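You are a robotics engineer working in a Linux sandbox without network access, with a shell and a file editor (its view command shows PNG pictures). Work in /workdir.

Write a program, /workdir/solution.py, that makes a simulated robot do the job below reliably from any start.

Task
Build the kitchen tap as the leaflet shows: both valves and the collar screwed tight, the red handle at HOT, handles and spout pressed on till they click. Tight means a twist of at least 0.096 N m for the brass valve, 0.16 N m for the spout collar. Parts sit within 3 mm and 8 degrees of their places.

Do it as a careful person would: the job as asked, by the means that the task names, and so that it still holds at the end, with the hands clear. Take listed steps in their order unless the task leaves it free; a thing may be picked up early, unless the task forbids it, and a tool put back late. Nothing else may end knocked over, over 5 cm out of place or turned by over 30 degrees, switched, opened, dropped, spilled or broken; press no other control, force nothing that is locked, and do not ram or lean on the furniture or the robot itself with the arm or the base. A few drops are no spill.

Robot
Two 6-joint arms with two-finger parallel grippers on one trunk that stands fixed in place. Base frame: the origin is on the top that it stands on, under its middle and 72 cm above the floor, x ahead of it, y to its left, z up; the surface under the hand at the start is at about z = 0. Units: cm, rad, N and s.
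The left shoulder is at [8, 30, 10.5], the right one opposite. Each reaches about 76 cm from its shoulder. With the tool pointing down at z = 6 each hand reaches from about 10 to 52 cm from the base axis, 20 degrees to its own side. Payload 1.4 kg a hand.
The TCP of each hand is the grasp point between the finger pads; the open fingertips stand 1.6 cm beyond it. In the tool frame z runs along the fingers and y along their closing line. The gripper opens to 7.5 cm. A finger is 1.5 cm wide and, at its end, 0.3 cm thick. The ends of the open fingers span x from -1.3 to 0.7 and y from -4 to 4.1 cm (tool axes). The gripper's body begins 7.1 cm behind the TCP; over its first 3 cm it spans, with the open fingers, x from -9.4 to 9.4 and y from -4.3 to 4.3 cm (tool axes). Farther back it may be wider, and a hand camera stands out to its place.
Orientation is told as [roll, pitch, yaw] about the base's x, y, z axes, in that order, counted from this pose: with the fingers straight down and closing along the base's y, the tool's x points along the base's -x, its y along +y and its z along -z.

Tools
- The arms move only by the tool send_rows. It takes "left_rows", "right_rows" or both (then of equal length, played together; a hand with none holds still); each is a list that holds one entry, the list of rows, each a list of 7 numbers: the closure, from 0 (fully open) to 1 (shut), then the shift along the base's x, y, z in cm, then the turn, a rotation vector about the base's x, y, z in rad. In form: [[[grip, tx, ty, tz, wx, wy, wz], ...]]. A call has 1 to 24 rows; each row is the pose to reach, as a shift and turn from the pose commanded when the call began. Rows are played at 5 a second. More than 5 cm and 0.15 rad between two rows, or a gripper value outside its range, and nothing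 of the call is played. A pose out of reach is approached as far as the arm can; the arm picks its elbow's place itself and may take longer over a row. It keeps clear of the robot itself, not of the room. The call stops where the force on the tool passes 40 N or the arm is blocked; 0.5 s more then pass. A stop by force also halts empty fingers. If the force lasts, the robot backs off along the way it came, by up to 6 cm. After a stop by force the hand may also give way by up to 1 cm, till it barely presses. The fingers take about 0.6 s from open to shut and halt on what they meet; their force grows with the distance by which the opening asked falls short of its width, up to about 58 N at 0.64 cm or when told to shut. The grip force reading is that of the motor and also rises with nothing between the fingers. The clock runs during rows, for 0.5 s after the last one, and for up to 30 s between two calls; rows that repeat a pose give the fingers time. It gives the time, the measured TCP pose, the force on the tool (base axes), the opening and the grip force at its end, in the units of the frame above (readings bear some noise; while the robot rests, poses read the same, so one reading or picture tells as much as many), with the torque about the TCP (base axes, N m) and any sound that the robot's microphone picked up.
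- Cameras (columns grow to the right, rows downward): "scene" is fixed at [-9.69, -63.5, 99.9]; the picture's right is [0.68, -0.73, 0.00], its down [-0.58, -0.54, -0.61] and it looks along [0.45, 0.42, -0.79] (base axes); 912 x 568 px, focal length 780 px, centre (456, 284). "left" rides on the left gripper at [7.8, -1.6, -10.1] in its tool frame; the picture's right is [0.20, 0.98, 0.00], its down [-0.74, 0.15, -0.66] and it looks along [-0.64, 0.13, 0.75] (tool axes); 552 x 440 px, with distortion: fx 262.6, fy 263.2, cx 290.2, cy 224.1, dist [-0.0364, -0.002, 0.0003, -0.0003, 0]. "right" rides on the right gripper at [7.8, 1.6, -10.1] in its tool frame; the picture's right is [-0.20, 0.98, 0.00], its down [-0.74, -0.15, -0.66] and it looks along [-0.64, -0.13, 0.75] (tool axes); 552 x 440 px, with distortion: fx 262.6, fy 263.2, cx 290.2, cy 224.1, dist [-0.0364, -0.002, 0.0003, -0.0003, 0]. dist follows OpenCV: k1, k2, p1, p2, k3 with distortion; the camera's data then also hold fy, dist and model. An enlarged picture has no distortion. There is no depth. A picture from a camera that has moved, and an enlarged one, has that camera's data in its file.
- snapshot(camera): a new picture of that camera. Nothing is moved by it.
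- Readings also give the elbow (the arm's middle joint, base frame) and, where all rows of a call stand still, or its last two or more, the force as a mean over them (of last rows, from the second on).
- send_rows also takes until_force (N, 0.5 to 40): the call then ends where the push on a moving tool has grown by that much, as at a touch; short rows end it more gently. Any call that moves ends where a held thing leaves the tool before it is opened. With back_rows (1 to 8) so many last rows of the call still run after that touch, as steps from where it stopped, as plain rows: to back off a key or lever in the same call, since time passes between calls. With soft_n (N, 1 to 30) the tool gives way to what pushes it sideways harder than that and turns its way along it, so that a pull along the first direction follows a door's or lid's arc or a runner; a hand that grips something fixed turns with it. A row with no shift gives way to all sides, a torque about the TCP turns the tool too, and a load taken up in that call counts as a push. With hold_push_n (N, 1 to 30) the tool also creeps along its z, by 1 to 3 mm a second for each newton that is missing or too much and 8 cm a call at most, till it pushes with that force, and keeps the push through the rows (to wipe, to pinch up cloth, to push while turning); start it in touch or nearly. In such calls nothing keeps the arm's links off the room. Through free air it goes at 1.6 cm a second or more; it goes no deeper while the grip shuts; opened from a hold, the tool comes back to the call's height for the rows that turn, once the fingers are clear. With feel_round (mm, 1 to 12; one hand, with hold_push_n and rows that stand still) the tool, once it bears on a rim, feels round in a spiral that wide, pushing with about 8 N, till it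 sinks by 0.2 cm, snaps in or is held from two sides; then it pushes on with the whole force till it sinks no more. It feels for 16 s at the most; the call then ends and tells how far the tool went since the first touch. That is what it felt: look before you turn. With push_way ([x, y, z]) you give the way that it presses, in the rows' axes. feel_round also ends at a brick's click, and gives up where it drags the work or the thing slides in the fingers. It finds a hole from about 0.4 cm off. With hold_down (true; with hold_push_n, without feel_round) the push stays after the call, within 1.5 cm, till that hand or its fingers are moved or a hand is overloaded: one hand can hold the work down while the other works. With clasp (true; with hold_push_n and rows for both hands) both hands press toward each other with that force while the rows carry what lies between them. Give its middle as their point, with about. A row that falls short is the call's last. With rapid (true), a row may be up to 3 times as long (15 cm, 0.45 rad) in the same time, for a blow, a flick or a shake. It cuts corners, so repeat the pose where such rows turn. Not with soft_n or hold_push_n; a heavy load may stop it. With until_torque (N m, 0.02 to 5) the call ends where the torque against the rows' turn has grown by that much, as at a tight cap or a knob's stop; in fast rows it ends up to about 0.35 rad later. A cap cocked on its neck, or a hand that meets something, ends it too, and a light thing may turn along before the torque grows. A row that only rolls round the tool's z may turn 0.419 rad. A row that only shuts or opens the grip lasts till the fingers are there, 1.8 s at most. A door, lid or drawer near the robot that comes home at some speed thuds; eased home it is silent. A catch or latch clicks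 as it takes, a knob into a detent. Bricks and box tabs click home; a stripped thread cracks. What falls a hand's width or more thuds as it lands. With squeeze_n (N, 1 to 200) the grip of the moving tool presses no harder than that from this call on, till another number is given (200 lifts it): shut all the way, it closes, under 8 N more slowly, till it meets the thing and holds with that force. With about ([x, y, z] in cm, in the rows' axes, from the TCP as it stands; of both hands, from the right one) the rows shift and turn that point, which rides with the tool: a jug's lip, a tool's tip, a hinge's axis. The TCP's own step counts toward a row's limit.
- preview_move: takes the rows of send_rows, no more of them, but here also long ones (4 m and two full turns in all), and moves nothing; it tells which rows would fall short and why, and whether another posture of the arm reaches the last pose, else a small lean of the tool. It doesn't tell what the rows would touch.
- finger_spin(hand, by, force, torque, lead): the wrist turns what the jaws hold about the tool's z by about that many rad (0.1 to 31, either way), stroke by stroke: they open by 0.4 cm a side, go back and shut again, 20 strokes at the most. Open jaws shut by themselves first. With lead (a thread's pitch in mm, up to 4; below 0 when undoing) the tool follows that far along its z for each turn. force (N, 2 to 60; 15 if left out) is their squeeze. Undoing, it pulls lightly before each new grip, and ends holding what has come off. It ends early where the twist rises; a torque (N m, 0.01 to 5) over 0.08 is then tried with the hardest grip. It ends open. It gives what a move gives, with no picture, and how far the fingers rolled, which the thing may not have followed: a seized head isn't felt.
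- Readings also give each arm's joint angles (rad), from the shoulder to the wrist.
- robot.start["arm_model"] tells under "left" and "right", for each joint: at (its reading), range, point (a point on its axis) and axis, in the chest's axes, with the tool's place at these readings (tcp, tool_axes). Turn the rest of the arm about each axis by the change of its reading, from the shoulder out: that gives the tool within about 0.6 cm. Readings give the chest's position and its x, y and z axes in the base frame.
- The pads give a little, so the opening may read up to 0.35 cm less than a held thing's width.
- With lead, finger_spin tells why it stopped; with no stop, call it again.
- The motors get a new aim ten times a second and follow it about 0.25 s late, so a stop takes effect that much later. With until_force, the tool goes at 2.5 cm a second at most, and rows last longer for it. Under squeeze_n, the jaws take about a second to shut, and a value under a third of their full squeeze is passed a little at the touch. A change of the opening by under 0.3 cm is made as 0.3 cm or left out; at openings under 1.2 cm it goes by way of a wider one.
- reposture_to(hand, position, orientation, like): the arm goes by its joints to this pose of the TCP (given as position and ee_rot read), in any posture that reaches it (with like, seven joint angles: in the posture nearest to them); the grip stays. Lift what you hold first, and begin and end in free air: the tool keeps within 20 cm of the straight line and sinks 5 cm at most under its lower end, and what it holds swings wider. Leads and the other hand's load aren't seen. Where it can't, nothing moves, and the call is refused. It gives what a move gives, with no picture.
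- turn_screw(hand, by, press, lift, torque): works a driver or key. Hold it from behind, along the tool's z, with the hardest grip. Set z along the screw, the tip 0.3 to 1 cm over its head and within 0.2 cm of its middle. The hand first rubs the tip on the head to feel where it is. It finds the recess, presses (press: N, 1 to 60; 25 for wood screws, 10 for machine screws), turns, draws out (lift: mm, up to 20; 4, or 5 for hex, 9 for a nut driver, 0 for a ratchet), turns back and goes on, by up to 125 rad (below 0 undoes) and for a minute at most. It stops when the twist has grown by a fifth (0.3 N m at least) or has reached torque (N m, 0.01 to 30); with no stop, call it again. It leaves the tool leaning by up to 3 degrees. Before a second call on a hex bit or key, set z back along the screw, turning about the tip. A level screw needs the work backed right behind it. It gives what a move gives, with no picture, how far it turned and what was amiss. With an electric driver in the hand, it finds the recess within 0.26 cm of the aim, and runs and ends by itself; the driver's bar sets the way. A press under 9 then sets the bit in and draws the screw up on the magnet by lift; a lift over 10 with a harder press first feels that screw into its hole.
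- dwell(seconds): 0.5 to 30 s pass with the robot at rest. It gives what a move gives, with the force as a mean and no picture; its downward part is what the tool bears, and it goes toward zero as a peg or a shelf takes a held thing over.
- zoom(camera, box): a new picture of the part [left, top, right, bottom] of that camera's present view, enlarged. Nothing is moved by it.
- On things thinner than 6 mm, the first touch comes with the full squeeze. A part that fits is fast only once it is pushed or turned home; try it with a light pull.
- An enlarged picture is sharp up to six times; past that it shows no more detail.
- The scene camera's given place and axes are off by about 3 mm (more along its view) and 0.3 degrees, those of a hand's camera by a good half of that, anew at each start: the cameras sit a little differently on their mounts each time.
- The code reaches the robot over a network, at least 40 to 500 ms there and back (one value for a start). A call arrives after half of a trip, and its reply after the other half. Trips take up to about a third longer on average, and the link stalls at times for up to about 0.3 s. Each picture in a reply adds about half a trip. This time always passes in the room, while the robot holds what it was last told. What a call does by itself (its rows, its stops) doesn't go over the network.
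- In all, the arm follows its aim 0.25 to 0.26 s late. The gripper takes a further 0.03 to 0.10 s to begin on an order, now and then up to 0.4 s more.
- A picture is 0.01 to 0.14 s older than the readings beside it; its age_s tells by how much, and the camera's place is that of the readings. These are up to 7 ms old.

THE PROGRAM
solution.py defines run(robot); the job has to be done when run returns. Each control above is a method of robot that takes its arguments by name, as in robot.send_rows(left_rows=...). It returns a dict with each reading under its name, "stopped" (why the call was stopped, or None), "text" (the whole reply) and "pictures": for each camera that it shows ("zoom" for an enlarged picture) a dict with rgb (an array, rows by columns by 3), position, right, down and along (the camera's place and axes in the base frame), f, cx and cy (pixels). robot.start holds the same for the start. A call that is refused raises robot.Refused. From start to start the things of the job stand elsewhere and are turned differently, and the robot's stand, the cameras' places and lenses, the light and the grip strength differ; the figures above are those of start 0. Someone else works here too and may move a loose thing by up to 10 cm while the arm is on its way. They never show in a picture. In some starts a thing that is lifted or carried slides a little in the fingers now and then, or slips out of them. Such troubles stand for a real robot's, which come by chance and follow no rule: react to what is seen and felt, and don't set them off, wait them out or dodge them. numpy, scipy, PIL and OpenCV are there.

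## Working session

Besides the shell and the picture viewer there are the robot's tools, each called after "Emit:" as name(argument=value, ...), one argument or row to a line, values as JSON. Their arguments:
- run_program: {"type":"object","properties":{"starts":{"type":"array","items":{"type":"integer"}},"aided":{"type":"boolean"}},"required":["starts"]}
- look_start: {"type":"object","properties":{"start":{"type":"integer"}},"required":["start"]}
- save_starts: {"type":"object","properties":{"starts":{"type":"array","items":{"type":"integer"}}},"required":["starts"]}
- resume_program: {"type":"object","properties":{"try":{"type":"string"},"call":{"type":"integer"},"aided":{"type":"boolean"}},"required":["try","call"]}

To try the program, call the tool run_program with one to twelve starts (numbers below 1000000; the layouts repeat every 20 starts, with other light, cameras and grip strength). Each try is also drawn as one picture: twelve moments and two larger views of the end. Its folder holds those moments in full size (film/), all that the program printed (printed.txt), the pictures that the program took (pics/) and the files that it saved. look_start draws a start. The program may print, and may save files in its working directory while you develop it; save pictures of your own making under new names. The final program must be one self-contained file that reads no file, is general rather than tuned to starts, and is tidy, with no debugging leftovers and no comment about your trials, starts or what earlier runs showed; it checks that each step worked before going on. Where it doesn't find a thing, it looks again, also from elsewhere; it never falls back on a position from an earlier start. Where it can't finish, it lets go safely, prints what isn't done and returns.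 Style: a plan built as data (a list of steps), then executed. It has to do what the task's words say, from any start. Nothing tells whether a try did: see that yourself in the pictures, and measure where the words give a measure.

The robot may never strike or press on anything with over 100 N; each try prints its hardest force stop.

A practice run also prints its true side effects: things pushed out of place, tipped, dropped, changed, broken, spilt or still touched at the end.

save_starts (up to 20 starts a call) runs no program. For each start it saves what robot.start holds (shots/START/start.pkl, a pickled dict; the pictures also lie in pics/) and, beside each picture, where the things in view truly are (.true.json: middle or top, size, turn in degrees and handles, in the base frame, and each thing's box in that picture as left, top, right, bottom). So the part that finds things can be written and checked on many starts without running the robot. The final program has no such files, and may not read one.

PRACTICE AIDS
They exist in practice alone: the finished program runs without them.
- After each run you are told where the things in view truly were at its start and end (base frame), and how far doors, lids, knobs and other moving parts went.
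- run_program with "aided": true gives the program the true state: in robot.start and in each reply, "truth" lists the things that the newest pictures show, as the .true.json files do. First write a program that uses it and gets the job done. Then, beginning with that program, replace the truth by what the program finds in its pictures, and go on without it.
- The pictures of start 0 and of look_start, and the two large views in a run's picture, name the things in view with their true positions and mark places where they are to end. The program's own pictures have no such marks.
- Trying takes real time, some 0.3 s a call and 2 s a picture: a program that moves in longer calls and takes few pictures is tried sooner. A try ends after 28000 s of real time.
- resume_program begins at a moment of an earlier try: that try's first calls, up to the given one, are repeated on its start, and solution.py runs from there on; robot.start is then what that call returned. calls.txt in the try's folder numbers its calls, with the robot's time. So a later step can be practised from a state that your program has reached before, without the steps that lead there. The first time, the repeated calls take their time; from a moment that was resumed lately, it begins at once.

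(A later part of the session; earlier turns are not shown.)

View /workdir/tmp/sc0.png

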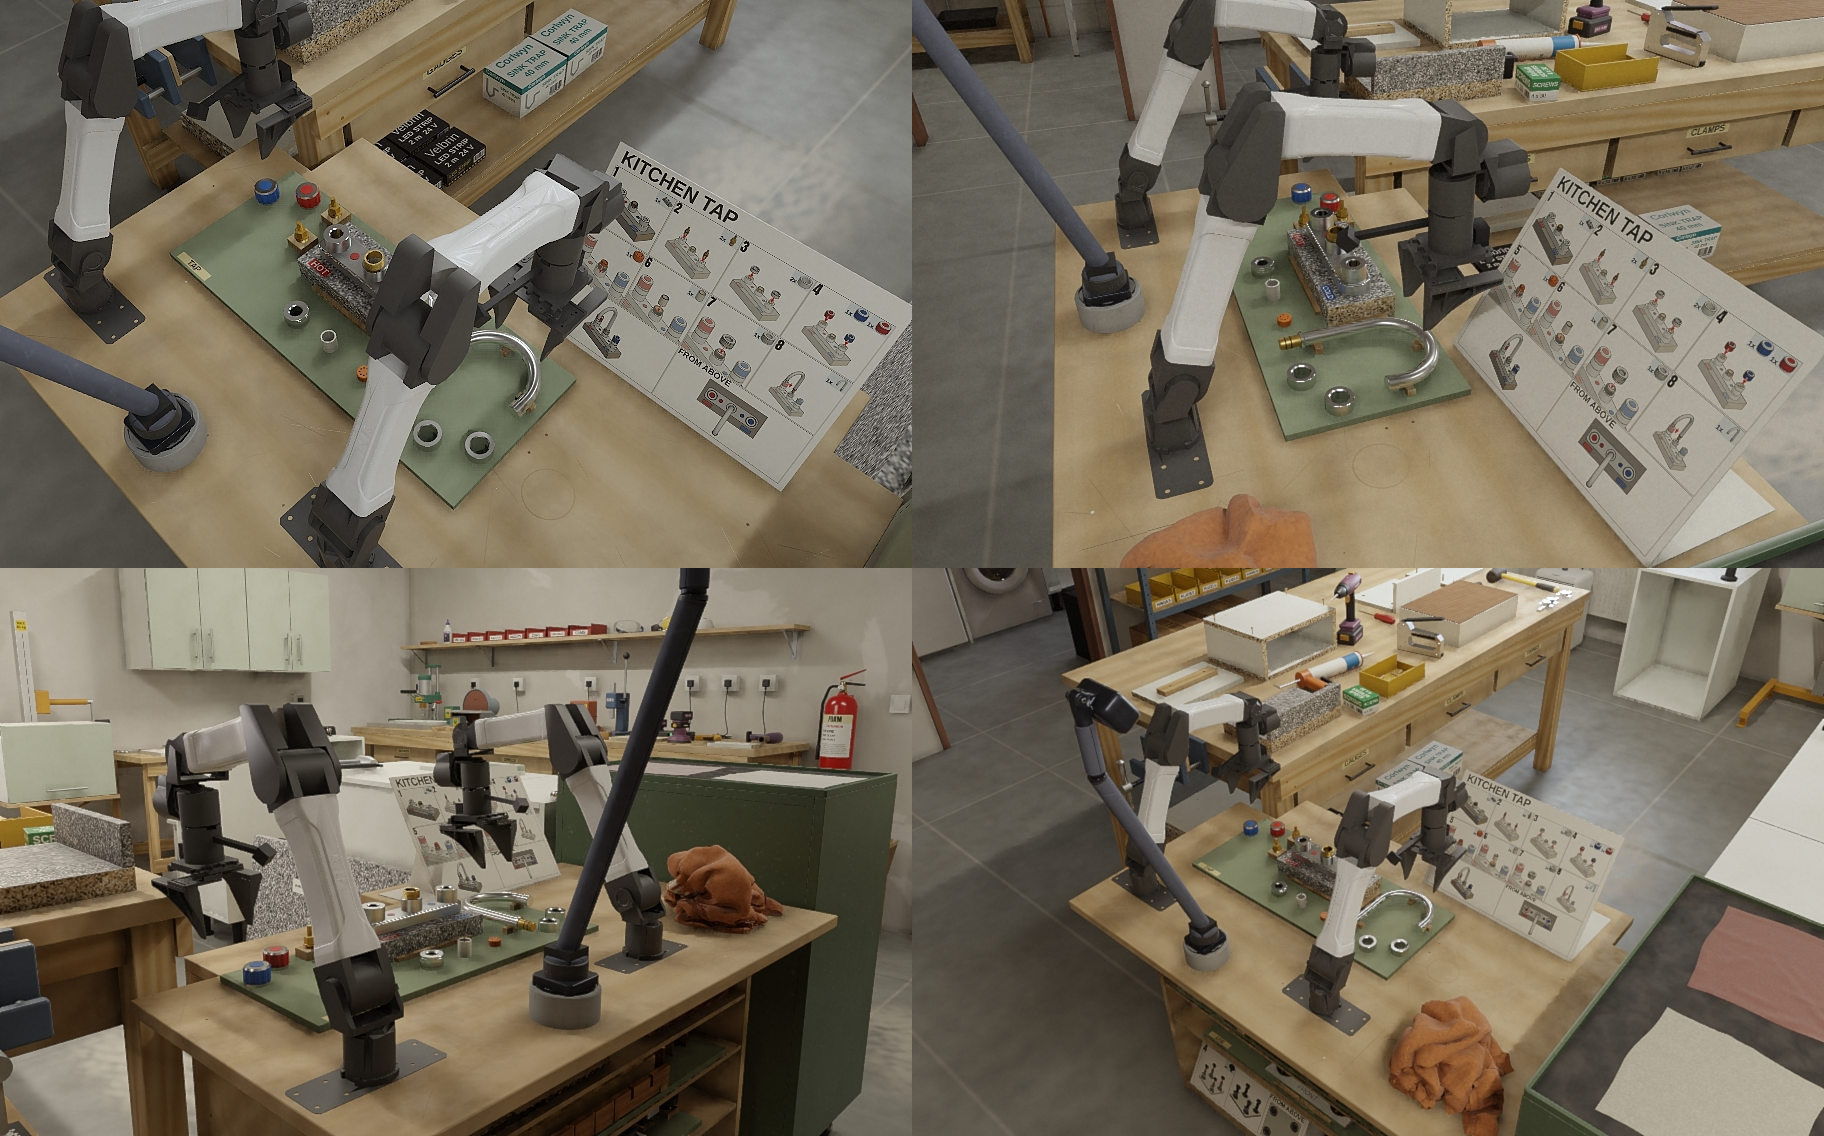

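View /workdir/tmp/sc4.png

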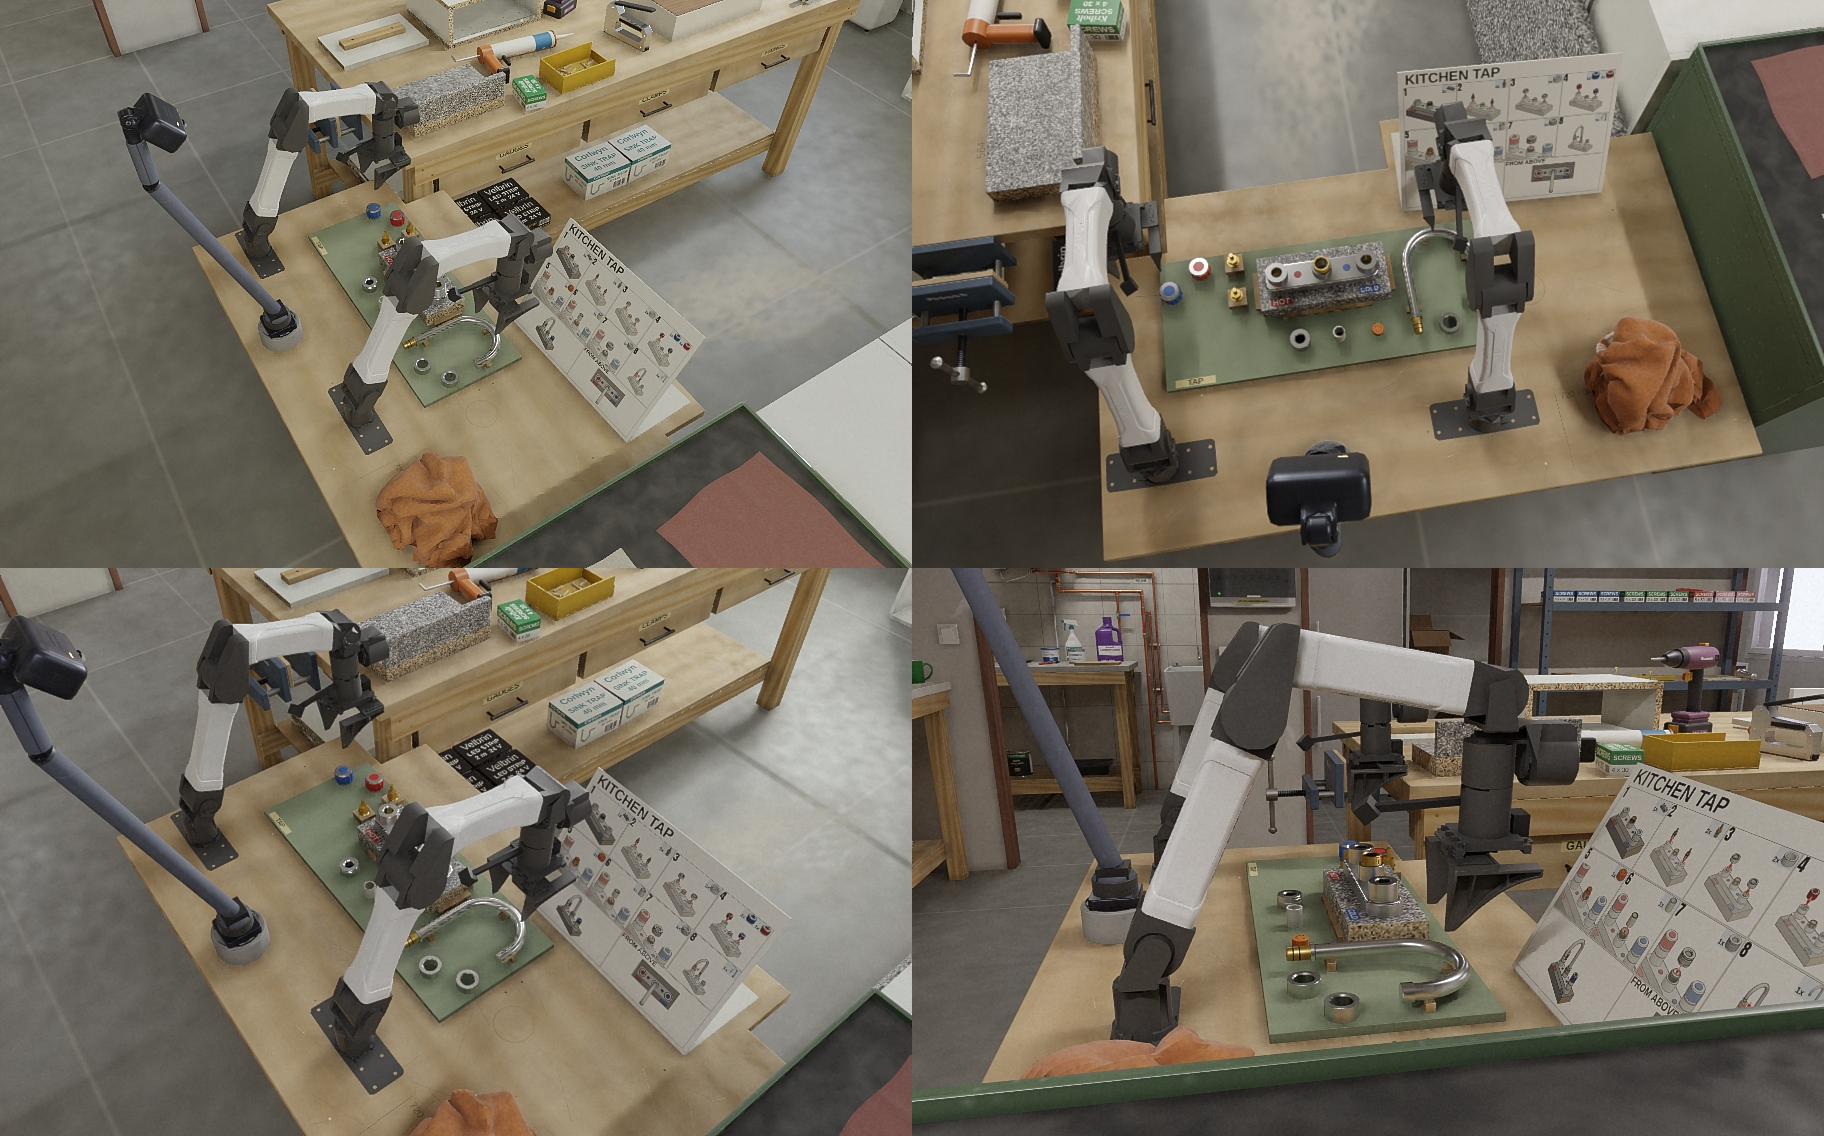

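```bash
cd /workdir; cat > solution.py <<'EOF'
import numpy as np, cv2
def save(r,name):
    for k,p in r['pictures'].items():
        cv2.imwrite(f'{name}_{k}.png',cv2.cvtColor(p['rgb'],cv2.COLOR_RGB2BGR))
        print(name,k,p['rgb'].shape,{a:b for a,b in p.items() if a!='rgb'})
def run(robot):
    n=8
    rows=[[0,-20*i/n,-10*i/n,10*i/n,0,0,0] for i in range(1,n+1)]
    r=robot.send_rows(right_rows=[rows]); print(r['text']); print(list(r.keys())); save(r,'a')
    for i,b in enumerate([[1390-912,50,1630-912,215]]):
        r=robot.zoom(camera='scene',box=b); save(r,f'z{i}')
    x0,y0=485,65
    for j in range(2):
        for i in range(3):
            r=robot.zoom(camera='scene',box=[x0+75*i,y0+60*j,x0+75*i+90,y0+60*j+75]); save(r,f'y{j}{i}')
    r=robot.zoom(camera='scene',box=[330,230,490,330]); save(r,'body')
    r=robot.zoom(camera='scene',box=[240,240,350,320]); save(r,'valves')
    r=robot.zoom(camera='scene',box=[370,310,490,360]); save(r,'small')
    r=robot.zoom(camera='scene',box=[470,220,620,370]); save(r,'spout')
EOF
```

```text
(no output)
```

Emit:
run_program(
  starts=[5],
  aided=true,
)

```text
start 5: the program ran to its end; ended at 4 s after 12 calls; force stops 0; side effects: none; picture: runs/003_start5/film.png
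truly, at the start (base frame, cm): valve shroud middle [24.0, -26.8, 2.1], turned -90.0 degrees; flow limiter middle [25.0, -13.0, 1.8], turned -90.0 degrees; spout bush middle [25.0, -5.5, 2.6], turned -90.0 degrees; brass valve middle [35.5, 13.0, 3.9], turned -90.0 degrees; red tap handle middle [42.5, 19.7, 2.7], turned -90.0 degrees; brass valve middle [42.8, 13.0, 3.9], turned -90.0 degrees; blue tap handle middle [38.3, 25.7, 2.7], turned -90.0 degrees; spout collar middle [25.0, 2.0, 2.3], turned -90.0 degrees; swan neck spout middle [33.2, -27.0, 3.4], turned -125.0 degrees; tap leaflet middle [58.6, -43.6, 13.3], turned -93.0 degrees; tap body middle [36.5, -4.0, 6.0], turned -90.0 degrees; tap kit board middle [32.5, -4.0, 1.4], turned -90.0 degrees; vice jaw middle [41.4, 64.0, 9.3], slid to -0.2 (shut -0.2, open 5.5); worktop end piece middle [72.0, 45.0, 19.4], turned 0.0 degrees; vice handle middle [29.3, 64.0, 5.7], turned to 0.0 degrees (shut 0.0, open 4900.0); orange t-shirt middle [7.7, -59.7, 4.4], its own corners (two of the hem, then the upper outer ends) [[-1.7, -60.5, 0.3], [8.7, -57.9, 0.2], [-0.4, -72.6, 1.2], [0.8, -53.8, 0.1]], the middle of its top edge [18.7, -62.9, 0.5], 12% lying open
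truly, at the end (base frame, cm): valve shroud middle [24.0, -26.8, 2.1], turned -90.0 degrees; valve shroud middle [27.5, -33.2, 2.1], turned -90.0 degrees; flow limiter middle [25.0, -13.0, 1.8], turned -90.0 degrees; spout bush middle [25.0, -5.5, 2.6], turned -90.0 degrees; brass valve middle [35.5, 13.0, 3.9], turned -90.0 degrees; red tap handle middle [42.5, 19.7, 2.7], turned -90.0 degrees; brass valve middle [42.8, 13.0, 3.9], turned -90.0 degrees; blue tap handle middle [38.3, 25.7, 2.7], turned -90.0 degrees; spout collar middle [25.0, 2.0, 2.3], turned -90.0 degrees; swan neck spout middle [33.2, -27.0, 3.4], turned -125.0 degrees; tap leaflet middle [58.6, -43.6, 13.3], turned -93.0 degrees; tap body middle [36.5, -4.0, 6.0], turned -90.0 degrees; vice jaw middle [41.4, 64.0, 9.3], slid to -0.2 (shut -0.2, open 5.5); tap kit board middle [32.5, -4.0, 1.4], turned -90.0 degrees; worktop end piece middle [72.0, 45.0, 19.4], turned 0.0 degrees; orange t-shirt middle [7.7, -59.7, 4.4], its own corners (two of the hem, then the upper outer ends) [[-1.7, -60.5, 0.3], [8.7, -57.9, 0.2], [-0.4, -72.6, 1.2], [0.8, -53.8, 0.1]], the middle of its top edge [18.7, -62.9, 0.5], 12% lying open
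truly, parts that move: vice jaw slides from -2 (shut) to 55 (open) mm: -2 at the start, -2 to -2 on the way, -2 at the end; vice handle turns from 0 (shut) to 4900 (open) degrees: 0 at the start, 0 to 0 on the way, 0 at the end
0.    ]), 'down': array([-0.9146,  0.1479, -0.3763]), 'along': array([ 0.3715, -0.0601, -0.9265]), 'f': 5909.3, 'cx': -104.4, 'cy': 1658.6, 'age_s': 0.108}
y01 zoom (568, 912, 3) {'position': array([-22.5 ,  -3.43, 143.68]), 'right': array([-0.1596, -0.9872,  0.    ]), 'down': array([-0.9146,  0.1479, -0.3763]), 'along': array([ 0.3715, -0.0601, -0.9265]), 'f': 5909.3, 'cx': -672.4, 'cy': 1658.6, 'age_s': 0.098}
y02 zoom (568, 912, 3) {'position': array([-22.5 ,  -3.43, 143.68]), 'right': array([-0.1596, -0.9872,  0.    ]), 'down': array([-0.9146,  0.1479, -0.3763]), 'along': array([ 0.3715, -0.0601, -0.9265]), 'f': 5909.3, 'cx': -1240.4, 'cy': 1658.6, 'age_s': 0.052}
y10 zoom (568, 912, 3) {'position': array([-22.5 ,  -3.43, 143.68]), 'right': array([-0.1596, -0.9872,  0.    ]), 'down': array([-0.9146,  0.1479, -0.3763]), 'along': array([ 0.3715, -0.0601, -0.9265]), 'f': 5909.3, 'cx': -104.4, 'cy': 1204.2, 'age_s': 0.108}
y11 zoom (568, 912, 3) {'position': array([-22.5 ,  -3.43, 143.68]), 'right': array([-0.1596, -0.9872,  0.    ]), 'down': array([-0.9146,  0.1479, -0.3763]), 'along': array([ 0.3715, -0.0601, -0.9265]), 'f': 5909.3, 'cx': -672.4, 'cy': 1204.2, 'age_s': 0.108}
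y12 zoom (568, 912, 3) {'position': array([-22.5 ,  -3.43, 143.68]), 'right': array([-0.1596, -0.9872,  0.    ]), 'down': array([-0.9146,  0.1479, -0.3763]), 'along': array([ 0.3715, -0.0601, -0.9265]), 'f': 5909.3, 'cx': -1240.4, 'cy': 1204.2, 'age_s': 0.062}
body zoom (568, 912, 3) {'position': array([-22.5 ,  -3.43, 143.68]), 'right': array([-0.1596, -0.9872,  0.    ]), 'down': array([-0.9146,  0.1479, -0.3763]), 'along': array([ 0.3715, -0.0601, -0.9265]), 'f': 4432.0, 'cx': 717.3, 'cy': 306.7, 'age_s': 0.062}
valves zoom (568, 912, 3) {'position': array([-22.5 ,  -3.43, 143.68]), 'right': array([-0.1596, -0.9872,  0.    ]), 'down': array([-0.9146,  0.1479, -0.3763]), 'along': array([ 0.3715, -0.0601, -0.9265]), 'f': 5540.0, 'cx': 1599.1, 'cy': 312.4, 'age_s': 0.062}
small zoom (568, 912, 3) {'position': array([-22.5 ,  -3.43, 143.68]), 'right': array([-0.1596, -0.9872,  0.    ]), 'down': array([-0.9146,  0.1479, -0.3763]), 'along': array([ 0.3715, -0.0601, -0.9265]), 'f': 5930.2, 'cx': 653.6, 'cy': -103.6, 'age_s': 0.052}
spout zoom (568, 912, 3) {'position': array([-22.5 ,  -3.43, 143.68]), 'right': array([-0.1596, -0.9872,  0.    ]), 'down': array([-0.9146,  0.1479, -0.3763]), 'along': array([ 0.3715, -0.0601, -0.9265]), 'f': 2954.7, 'cx': 119.0, 'cy': 242.3, 'age_s': 0.108}
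```

```bash
cd /workdir; ls runs/003_start5 runs/003_start5/*/; head -c 3000 runs/003_start5/printed.txt; cat runs/003_start5/calls.txt; cd runs/003_start5; python3 -c "
import cv2,numpy as np
import glob
def L(n): return cv2.imread(glob.glob('**/'+n+'_zoom.png',recursive=True)[0])
im=np.vstack([np.hstack([L(f'y{j}{i}')[:, 110:800] for i in range(3)]) for j in range(2)])
cv2.imwrite('/workdir/tmp/leaf.png',im)
im=np.vstack([np.hstack([L('body'),L('valves')]),np.hstack([L('small'),L('spout')])])
cv2.imwrite('/workdir/tmp/parts.png',im)
"
```

```text
runs/003_start5:
body_zoom.png
calls.txt
film
film.png
pics
printed.txt
small_zoom.png
solution.py
spout_zoom.png
valves_zoom.png
y00_zoom.png
y01_zoom.png
y02_zoom.png
y10_zoom.png
y11_zoom.png
y12_zoom.png
z0_zoom.png

runs/003_start5/film/:
00_0s.png
01_0s.png
02_0s.png
03_0s.png
04_0s.png
05_0s.png
06_4s.png
07_4s.png
08_4s.png
09_4s.png
10_4s.png
11_4s.png

runs/003_start5/pics/:
000_left.json
000_left.png
000_right.json
000_right.png
000_scene.json
000_scene.png
002_zoom.json
002_zoom.png
003_zoom.json
003_zoom.png
004_zoom.json
004_zoom.png
005_zoom.json
005_zoom.png
006_zoom.json
006_zoom.png
007_zoom.json
007_zoom.png
008_zoom.json
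008_zoom.png
009_zoom.json
009_zoom.png
010_zoom.json
010_zoom.png
011_zoom.json
011_zoom.png
012_zoom.json
012_zoom.png
time_s: 1.6
left_position: [39.7, 29.57, 12.61]
left_ee_rot: [-0.007, 0.018, 0.0]
left_wrist_force: [0.0, 0.2, 1.0]
left_torque: [0.03, -0.02, 0.0]
left_grip_width: 7.52
left_gripper_force: 0.1
left_joint angles: [0.009, 0.447, 0.0, 1.276, 1.436, 1.564, 0.009]
left_elbow: [19.4, 29.89, 34.31]
right_position: [30.25, -34.47, 17.45]
right_ee_rot: [0.005, 0.011, -0.003]
right_wrist_force: [1.9, -0.4, 0.7]
right_torque: [0.02, -0.02, -0.01]
right_grip_width: 7.52
right_gripper_force: 0.0
right_joint angles: [-0.157, 0.093, 0.0, 1.534, 1.525, 1.567, -0.154]
right_elbow: [10.4, -30.71, 36.78]
right hand out of reach, approached as far as the arm can: row 5 (row 5: joint 4 at its end (1 is at the shoulder); short by 3.1 cm and 0.0 rad)
right joints allow a turn about the tool's z of: [2.094, -1.745]
chest position: [-0.02, 0.01, 10.5]
chest axes: [[1.0, 0.0, 0.0], [0.0, 1.0, 0.0], [0.0, 0.0, 1.0]]
['stopped', 'text', 'time_s', 'left_position', 'left_ee_rot', 'left_wrist_force', 'left_torque', 'left_grip_width', 'left_gripper_force', 'left_joint angles', 'left_elbow', 'right_position', 'right_ee_rot', 'right_wrist_force', 'right_torque', 'right_grip_width', 'right_gripper_force', 'right_joint angles', 'right_elbow', 'right hand out of reach, approached as far as the arm can', "right joints allow a turn about the tool's z of", 'chest position', 'chest axes', 'truth', 'pictures']
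z0 zoom (568, 912, 3) {'position': array([-22.5 ,  -3.43, 143.68]), 'right': array([-0.1596, -0.9872,  0.    ]), 'down': array([-0.9146,  0.1479, -0.3763]), 'along': array([ 0.3715, -0.0601, -0.9265]), 'f': 2686.1, 'cx': -32.8, 'cy': 805.5, 'age_s': 0.098}
y00 zoom (568, 912, 3) {'position': array([-22.5 ,  -3.43, 143.68]), 'right': array([-0.1596, -0.9872,  0.    ]), 'down': array([-0.9146,  0.1479, -0.3763]), 'along': array([ 0.3715, -0.0601, -0.9265]), 'f': 5909.3, 'cx': -104.4, 'cy': 1658.6, 'age_s': 0.108}
y01 zoom (568, 912, 3) {'position': array([-22.5 ,  -3.43, 143.68]), 'right': array([-0.1596, -0.9872,  0.    ]), 'down': array([-0.9146,  0.1479, -0.3763]), 'along': array([ 0.3715, -0.0601, -0.9265]), 'f': 5909.3, 'cx': -672.4, 'cy': 1658.6, 'age_s': 0.098}
y02 zoom (568, 912, 3) {'position': array([-22.5 ,  -3.43, 143.68]), 'right': array([-0.1596, -0.9872,  0.    ]), 'down': array([-0.9146,  0.1479, -0.3763]), 'along': array([ 0.3715, -0.0601, -0.9265]), 'f': 5909.3, 'cx': -1240.4, 'cy': 1658.6, 'age_s': 0.052}
y10 zoom (568, 912, 3) {'position': array([-22.5 ,  -3.43, 143.68]), 'right': array([-0.1596, -0.9872,  0.    ]), 'down': array([-0.9146,  0.1479, -0.3763]), 'along': array([ 0.3715, -0.0601, -0.9265]), 'f': 5909.3, 'cx': -104.4, 'cy': 1204.2, 'age_s': 0.108}
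y11 zoom (568, 912, 3) {'position': array([-22.5 ,  -3.43, 143.68]), 'right': array([-0.1596, -0.9872,  0.    ]), 'down': array([-0.9146,  0.1479, -0.3763]), 'along': array([ 0.3715, -0.0601, -0.9265]), 'f': 5909.3, 'cx': -672.4, 'cy': 1204.2, 'age_s': 0.108}
y12 zoom (568, 912, 3) {'position': array([-22.5 1 1.6 s send_rows
2 1.8 s zoom
3 2.0 s zoom
4 2.2 s zoom
5 2.4 s zoom
6 2.6 s zoom
7 2.8 s zoom
8 3.0 s zoom
9 3.2 s zoom
10 3.4 s zoom
11 3.6 s zoom
12 3.8 s zoom
```

View /workdir/tmp/leaf.png

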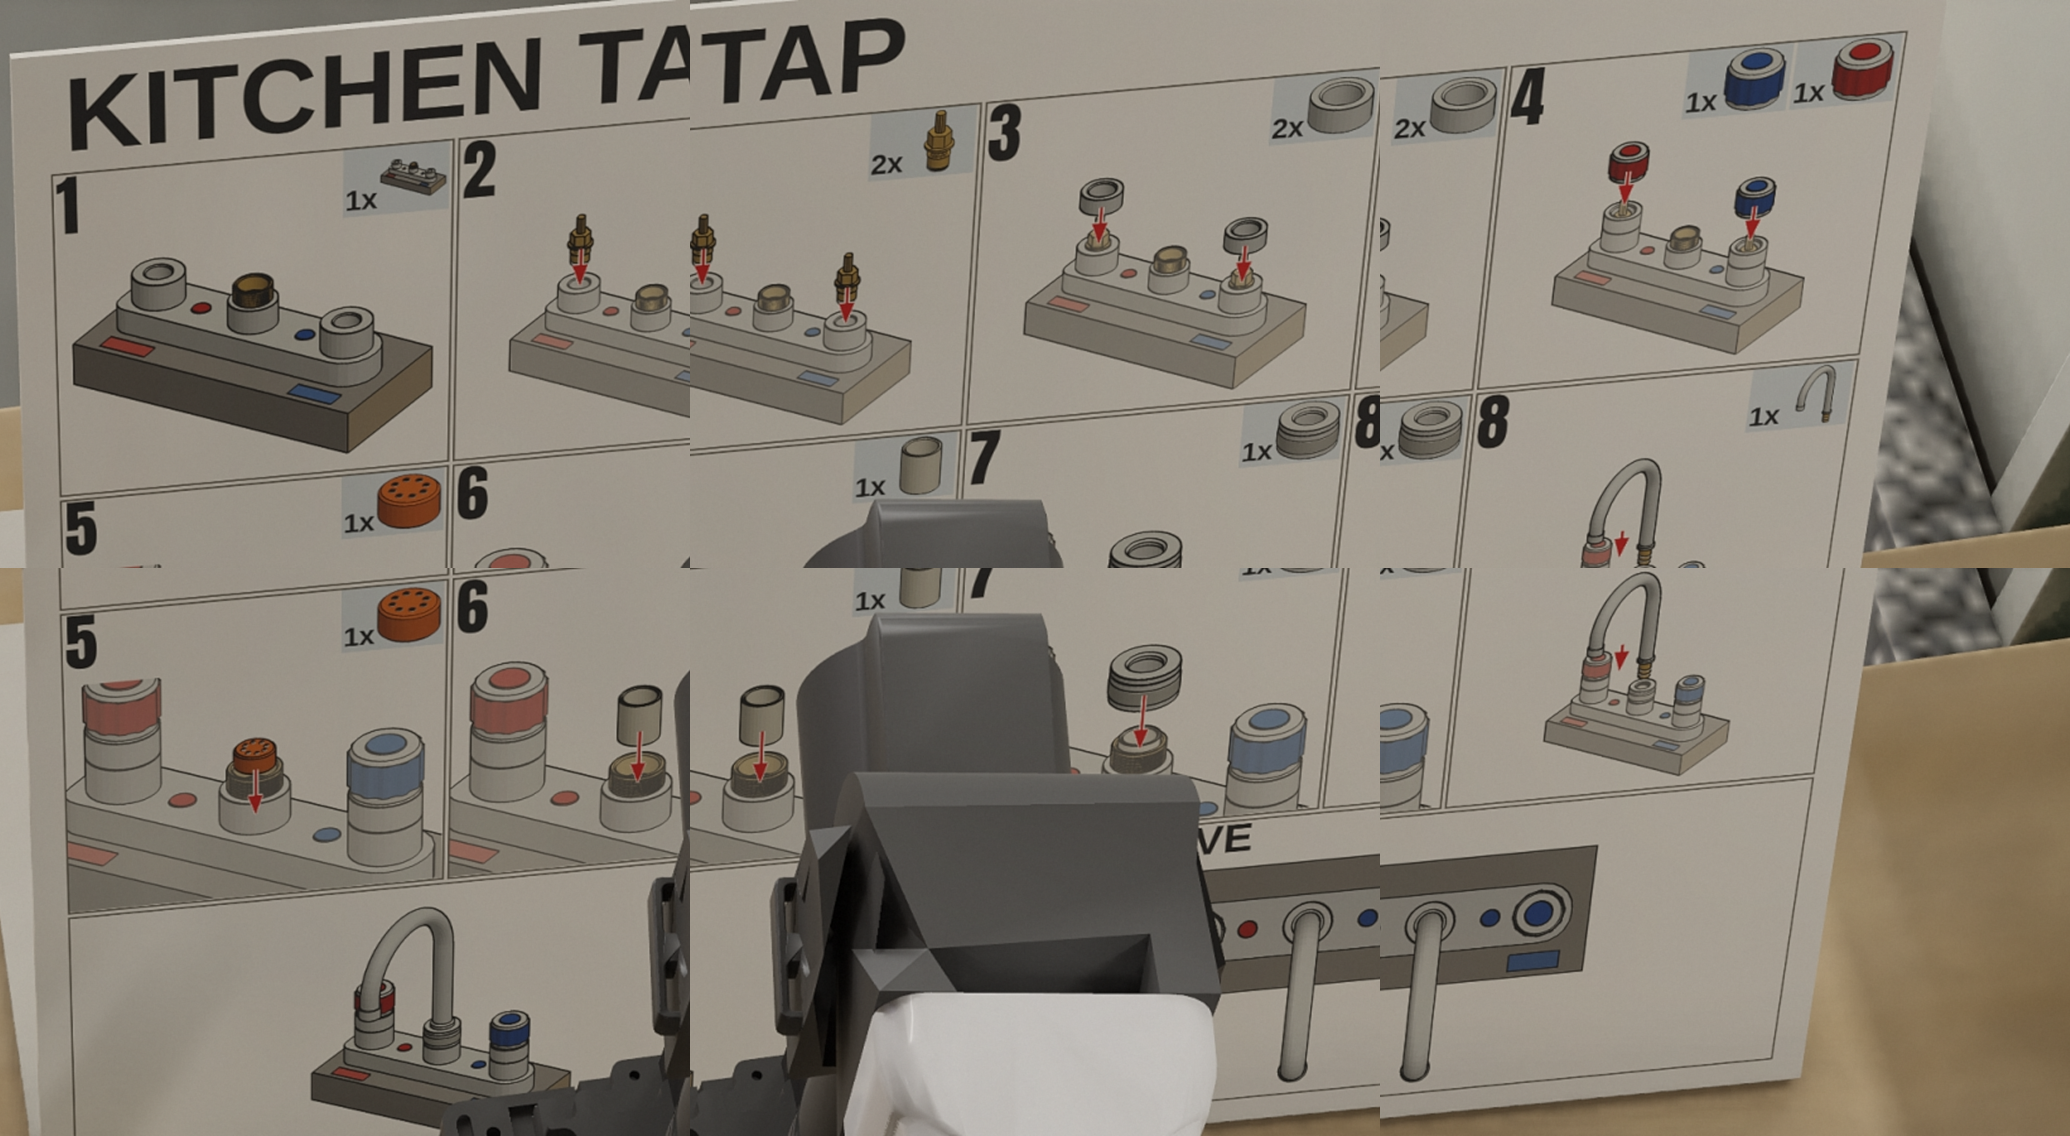

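View /workdir/tmp/parts.png

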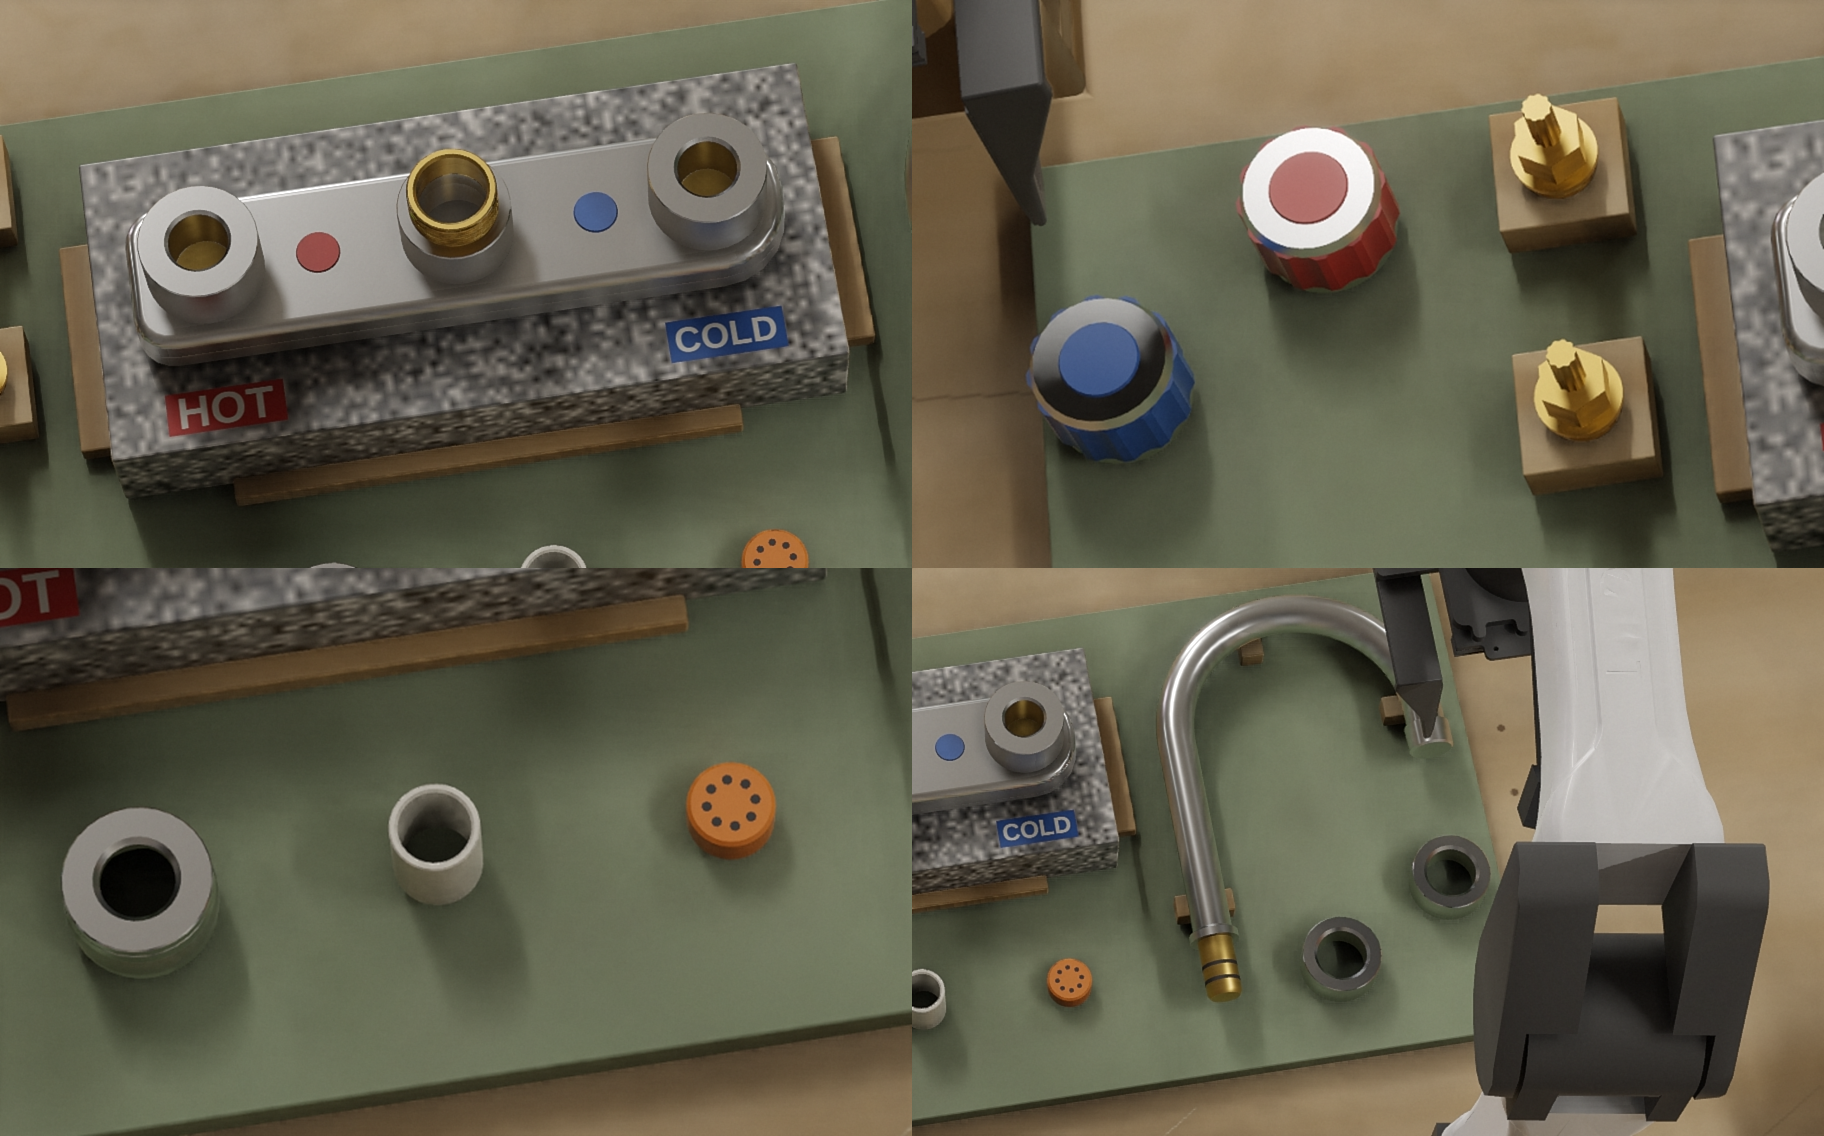

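View /workdir/runs/003_start5/film.png

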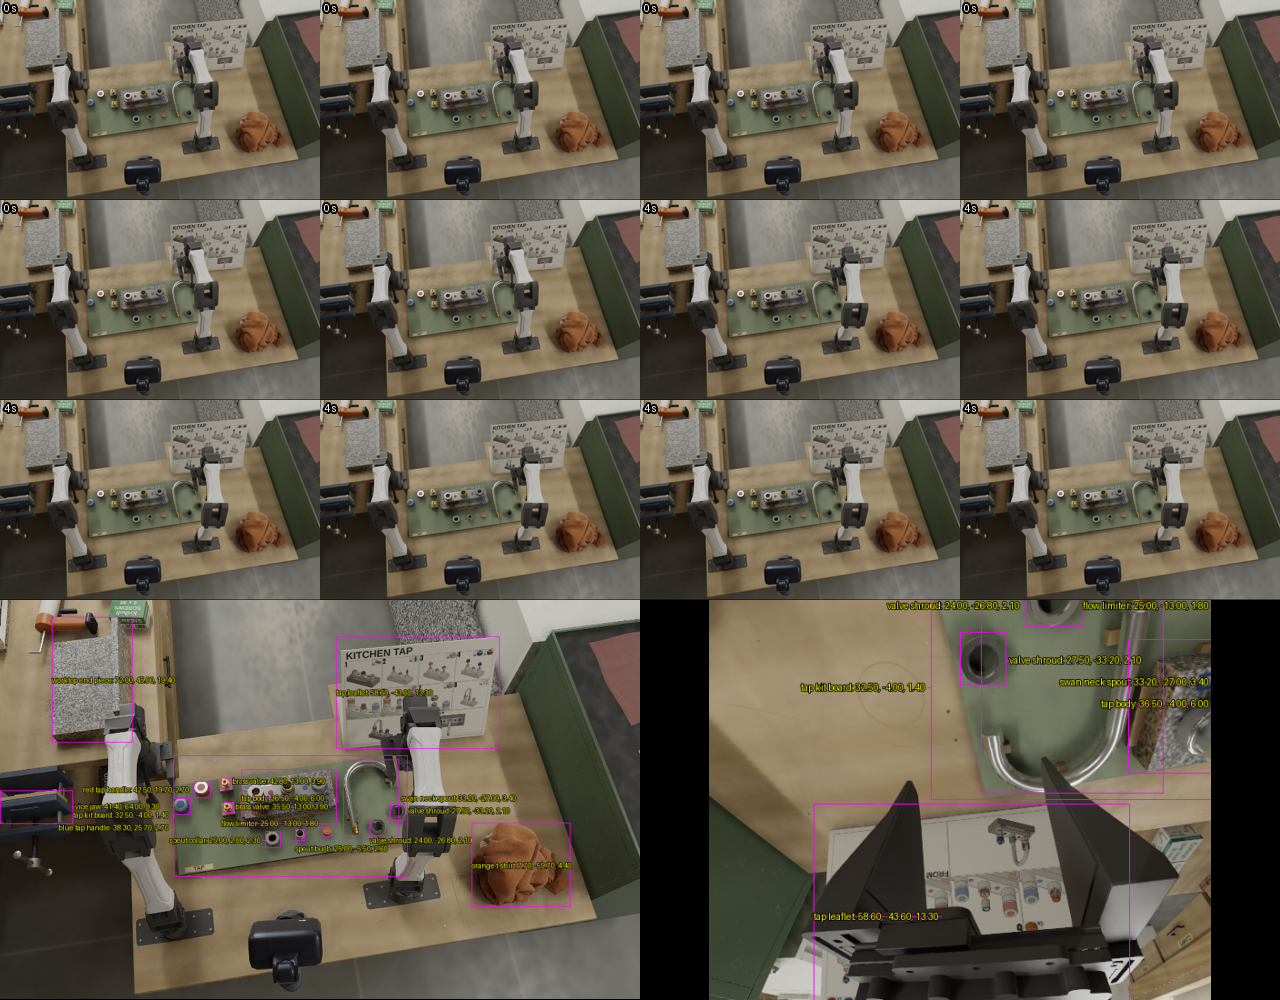

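```bash
cd /workdir; mkdir -p dev; cat > dev/kin.py <<'EOF'
import numpy as np, pickle
from scipy.spatial.transform import Rotation as Rot
from scipy.optimize import least_squares
DOWN=np.diag([-1.,1,-1])
class Arm:
    def __init__(s,m,chest):
        s.at=np.array(m['at']);s.rg=np.array(m['range']);s.pt=np.array(m['point'])+chest;s.ax=np.array(m['axis'])
        s.tcp=np.array(m['tcp'])+chest; s.R=np.array(m['tool_axes']).T
        s.idx=[0,1,3,4,5,6]
    def fk(s,q,full=False):
        R=np.eye(3);t=np.zeros(3);pts=[];axs=[]
        for i in s.idx:
            pts.append(R@s.pt[i]+t);axs.append(R@s.ax[i])
            Ri=Rot.from_rotvec(s.ax[i]/np.linalg.norm(s.ax[i])*(q[i]-s.at[i])).as_matrix()
            t=t+R@(s.pt[i]-Ri@s.pt[i]);R=R@Ri
        if full: return R@s.tcp+t,R@s.R,np.array(pts),np.array(axs)
        return R@s.tcp+t,R@s.R
    def ik(s,p,R,q0=None):
        q=(s.at if q0 is None else q0).copy()
        def f(x):
            q[s.idx]=x;pp,RR=s.fk(q)
            return np.r_[pp-p,20*Rot.from_matrix(RR@R.T).as_rotvec()]
        r=least_squares(f,q[s.idx].copy())
        q[s.idx]=r.x
        marg=np.minimum(q-s.rg[:,0],s.rg[:,1]-q)[s.idx]
        return q,np.linalg.norm(r.fun),marg
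def load(i=0):
    st=pickle.load(open(f'/workdir/shots/{i}/start.pkl','rb'))
    return {h:Arm(st['arm_model'][h],np.array([0,0,10.5])) for h in ['left','right']},st
if __name__=='__main__':
    A,st=load()
    a=A['left']
    print('max z for tool down vs radius')
    for r in range(14,58,4):
        out=[]
        for z in range(2,40,1):
            q,e,m=a.ik(np.array([6+r,30,z]),DOWN)
            if e<.01 and m.min()>0: out.append(z)
        print(r,out[0] if out else None,out[-1] if out else None)
    for h,p in [('left',[38,4.5,14]),('left',[38,-4,14]),('left',[38,-12.5,14]),('left',[38,-12.5,18]),('right',[38,4.5,14]),('right',[38,4.5,18]),('right',[38,-4,14]),('right',[38,-12.5,14])]:
        print(h,p,*[np.round(x,2) for x in A[h].ik(np.array(p),DOWN)])
EOF
python3 dev/kin.py
```

```text
max z for tool down vs radius
14 2 16
18 2 17
22 2 18
26 2 17
30 2 16
34 2 15
38 2 12
42 2 9
46 2 3
50 None None
54 None None
left [38, 4.5, 14] [0.61 0.8  0.   0.64 1.7  1.57 0.61] 0.0 [ 2.41  1.26  0.61 -0.16  1.54  1.45]
left [38, -4, 14] [0.75 1.03 0.   0.24 1.79 1.56 0.76] 2.5 [ 2.27  1.03  0.21 -0.25  1.53  1.3 ]
left [38, -12.5, 14] [0.86 1.05 0.   0.24 1.62 1.56 0.89] 6.09 [ 2.16  1.01  0.21 -0.09  1.52  1.17]
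left [38, -12.5, 18] [0.85 0.99 0.   0.24 1.64 1.55 0.9 ] 7.49 [ 2.16  1.07  0.21 -0.11  1.52  1.16]
right [38, 4.5, 14] [0.76 1.03 0.   0.24 1.78 1.56 0.77] 2.71 [ 2.26  1.03  0.21 -0.24  1.53  1.29]
right [38, 4.5, 18] [0.75 0.95 0.   0.24 1.8  1.56 0.77] 4.25 [ 2.27  1.11  0.21 -0.26  1.52  1.28]
right [38, -4, 14] [0.62 0.83 0.   0.59 1.72 1.57 0.62] 0.0 [ 2.4   1.23  0.56 -0.19  1.54  1.44]
right [38, -12.5, 14] [0.45 0.54 0.   1.07 1.53 1.57 0.45] 0.0 [2.57 1.52 1.04 0.01 1.54 1.61]
```

```bash
cd /workdir; cat > solution.py <<'EOF'
import numpy as np, cv2, pickle
def proj(p,P):
    d=np.array(P)-p['position']; z=d@p['along']
    return p['cx']+p['f']*(d@p['right'])/z, p['cy']+p['f']*(d@p['down'])/z, p['f']/z
def run(robot):
    n=8
    r=robot.send_rows(right_rows=[[[0,-17*i/n,-22*i/n,5*i/n,0,0,-0.9*i/n] for i in range(1,n+1)]],left_rows=[[[0,-17*i/n,12*i/n,5*i/n,0,0,0.6*i/n] for i in range(1,n+1)]])
    sc=robot.start['pictures']['scene']
    out={}
    for name,P,w in [('body',[36.5,-4,6],30),('hot',[37,4.5,8],12),('mid',[37,-4,8],12),('cold',[37,-12.5,8],12),('valves',[39,13,4],14),('handles',[40,23,3],14),('collar',[25,-2,2.5],14),('lim',[25,-13,2],12),('shrouds',[26,-30,2],14),('spout',[33,-27,3],34),('foot',[25,-20,3],12),('tip',[35,-34,3],12)]:
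        u,v,s=proj(sc,P); a=w*s/2; b=a*568/912
        r=robot.zoom(camera='scene',box=[u-a,v-b,u+a,v+b]); out[name]=r['pictures']['zoom']
    pickle.dump(out,open('views.pkl','wb'))
EOF
```

```text
(no output)
```

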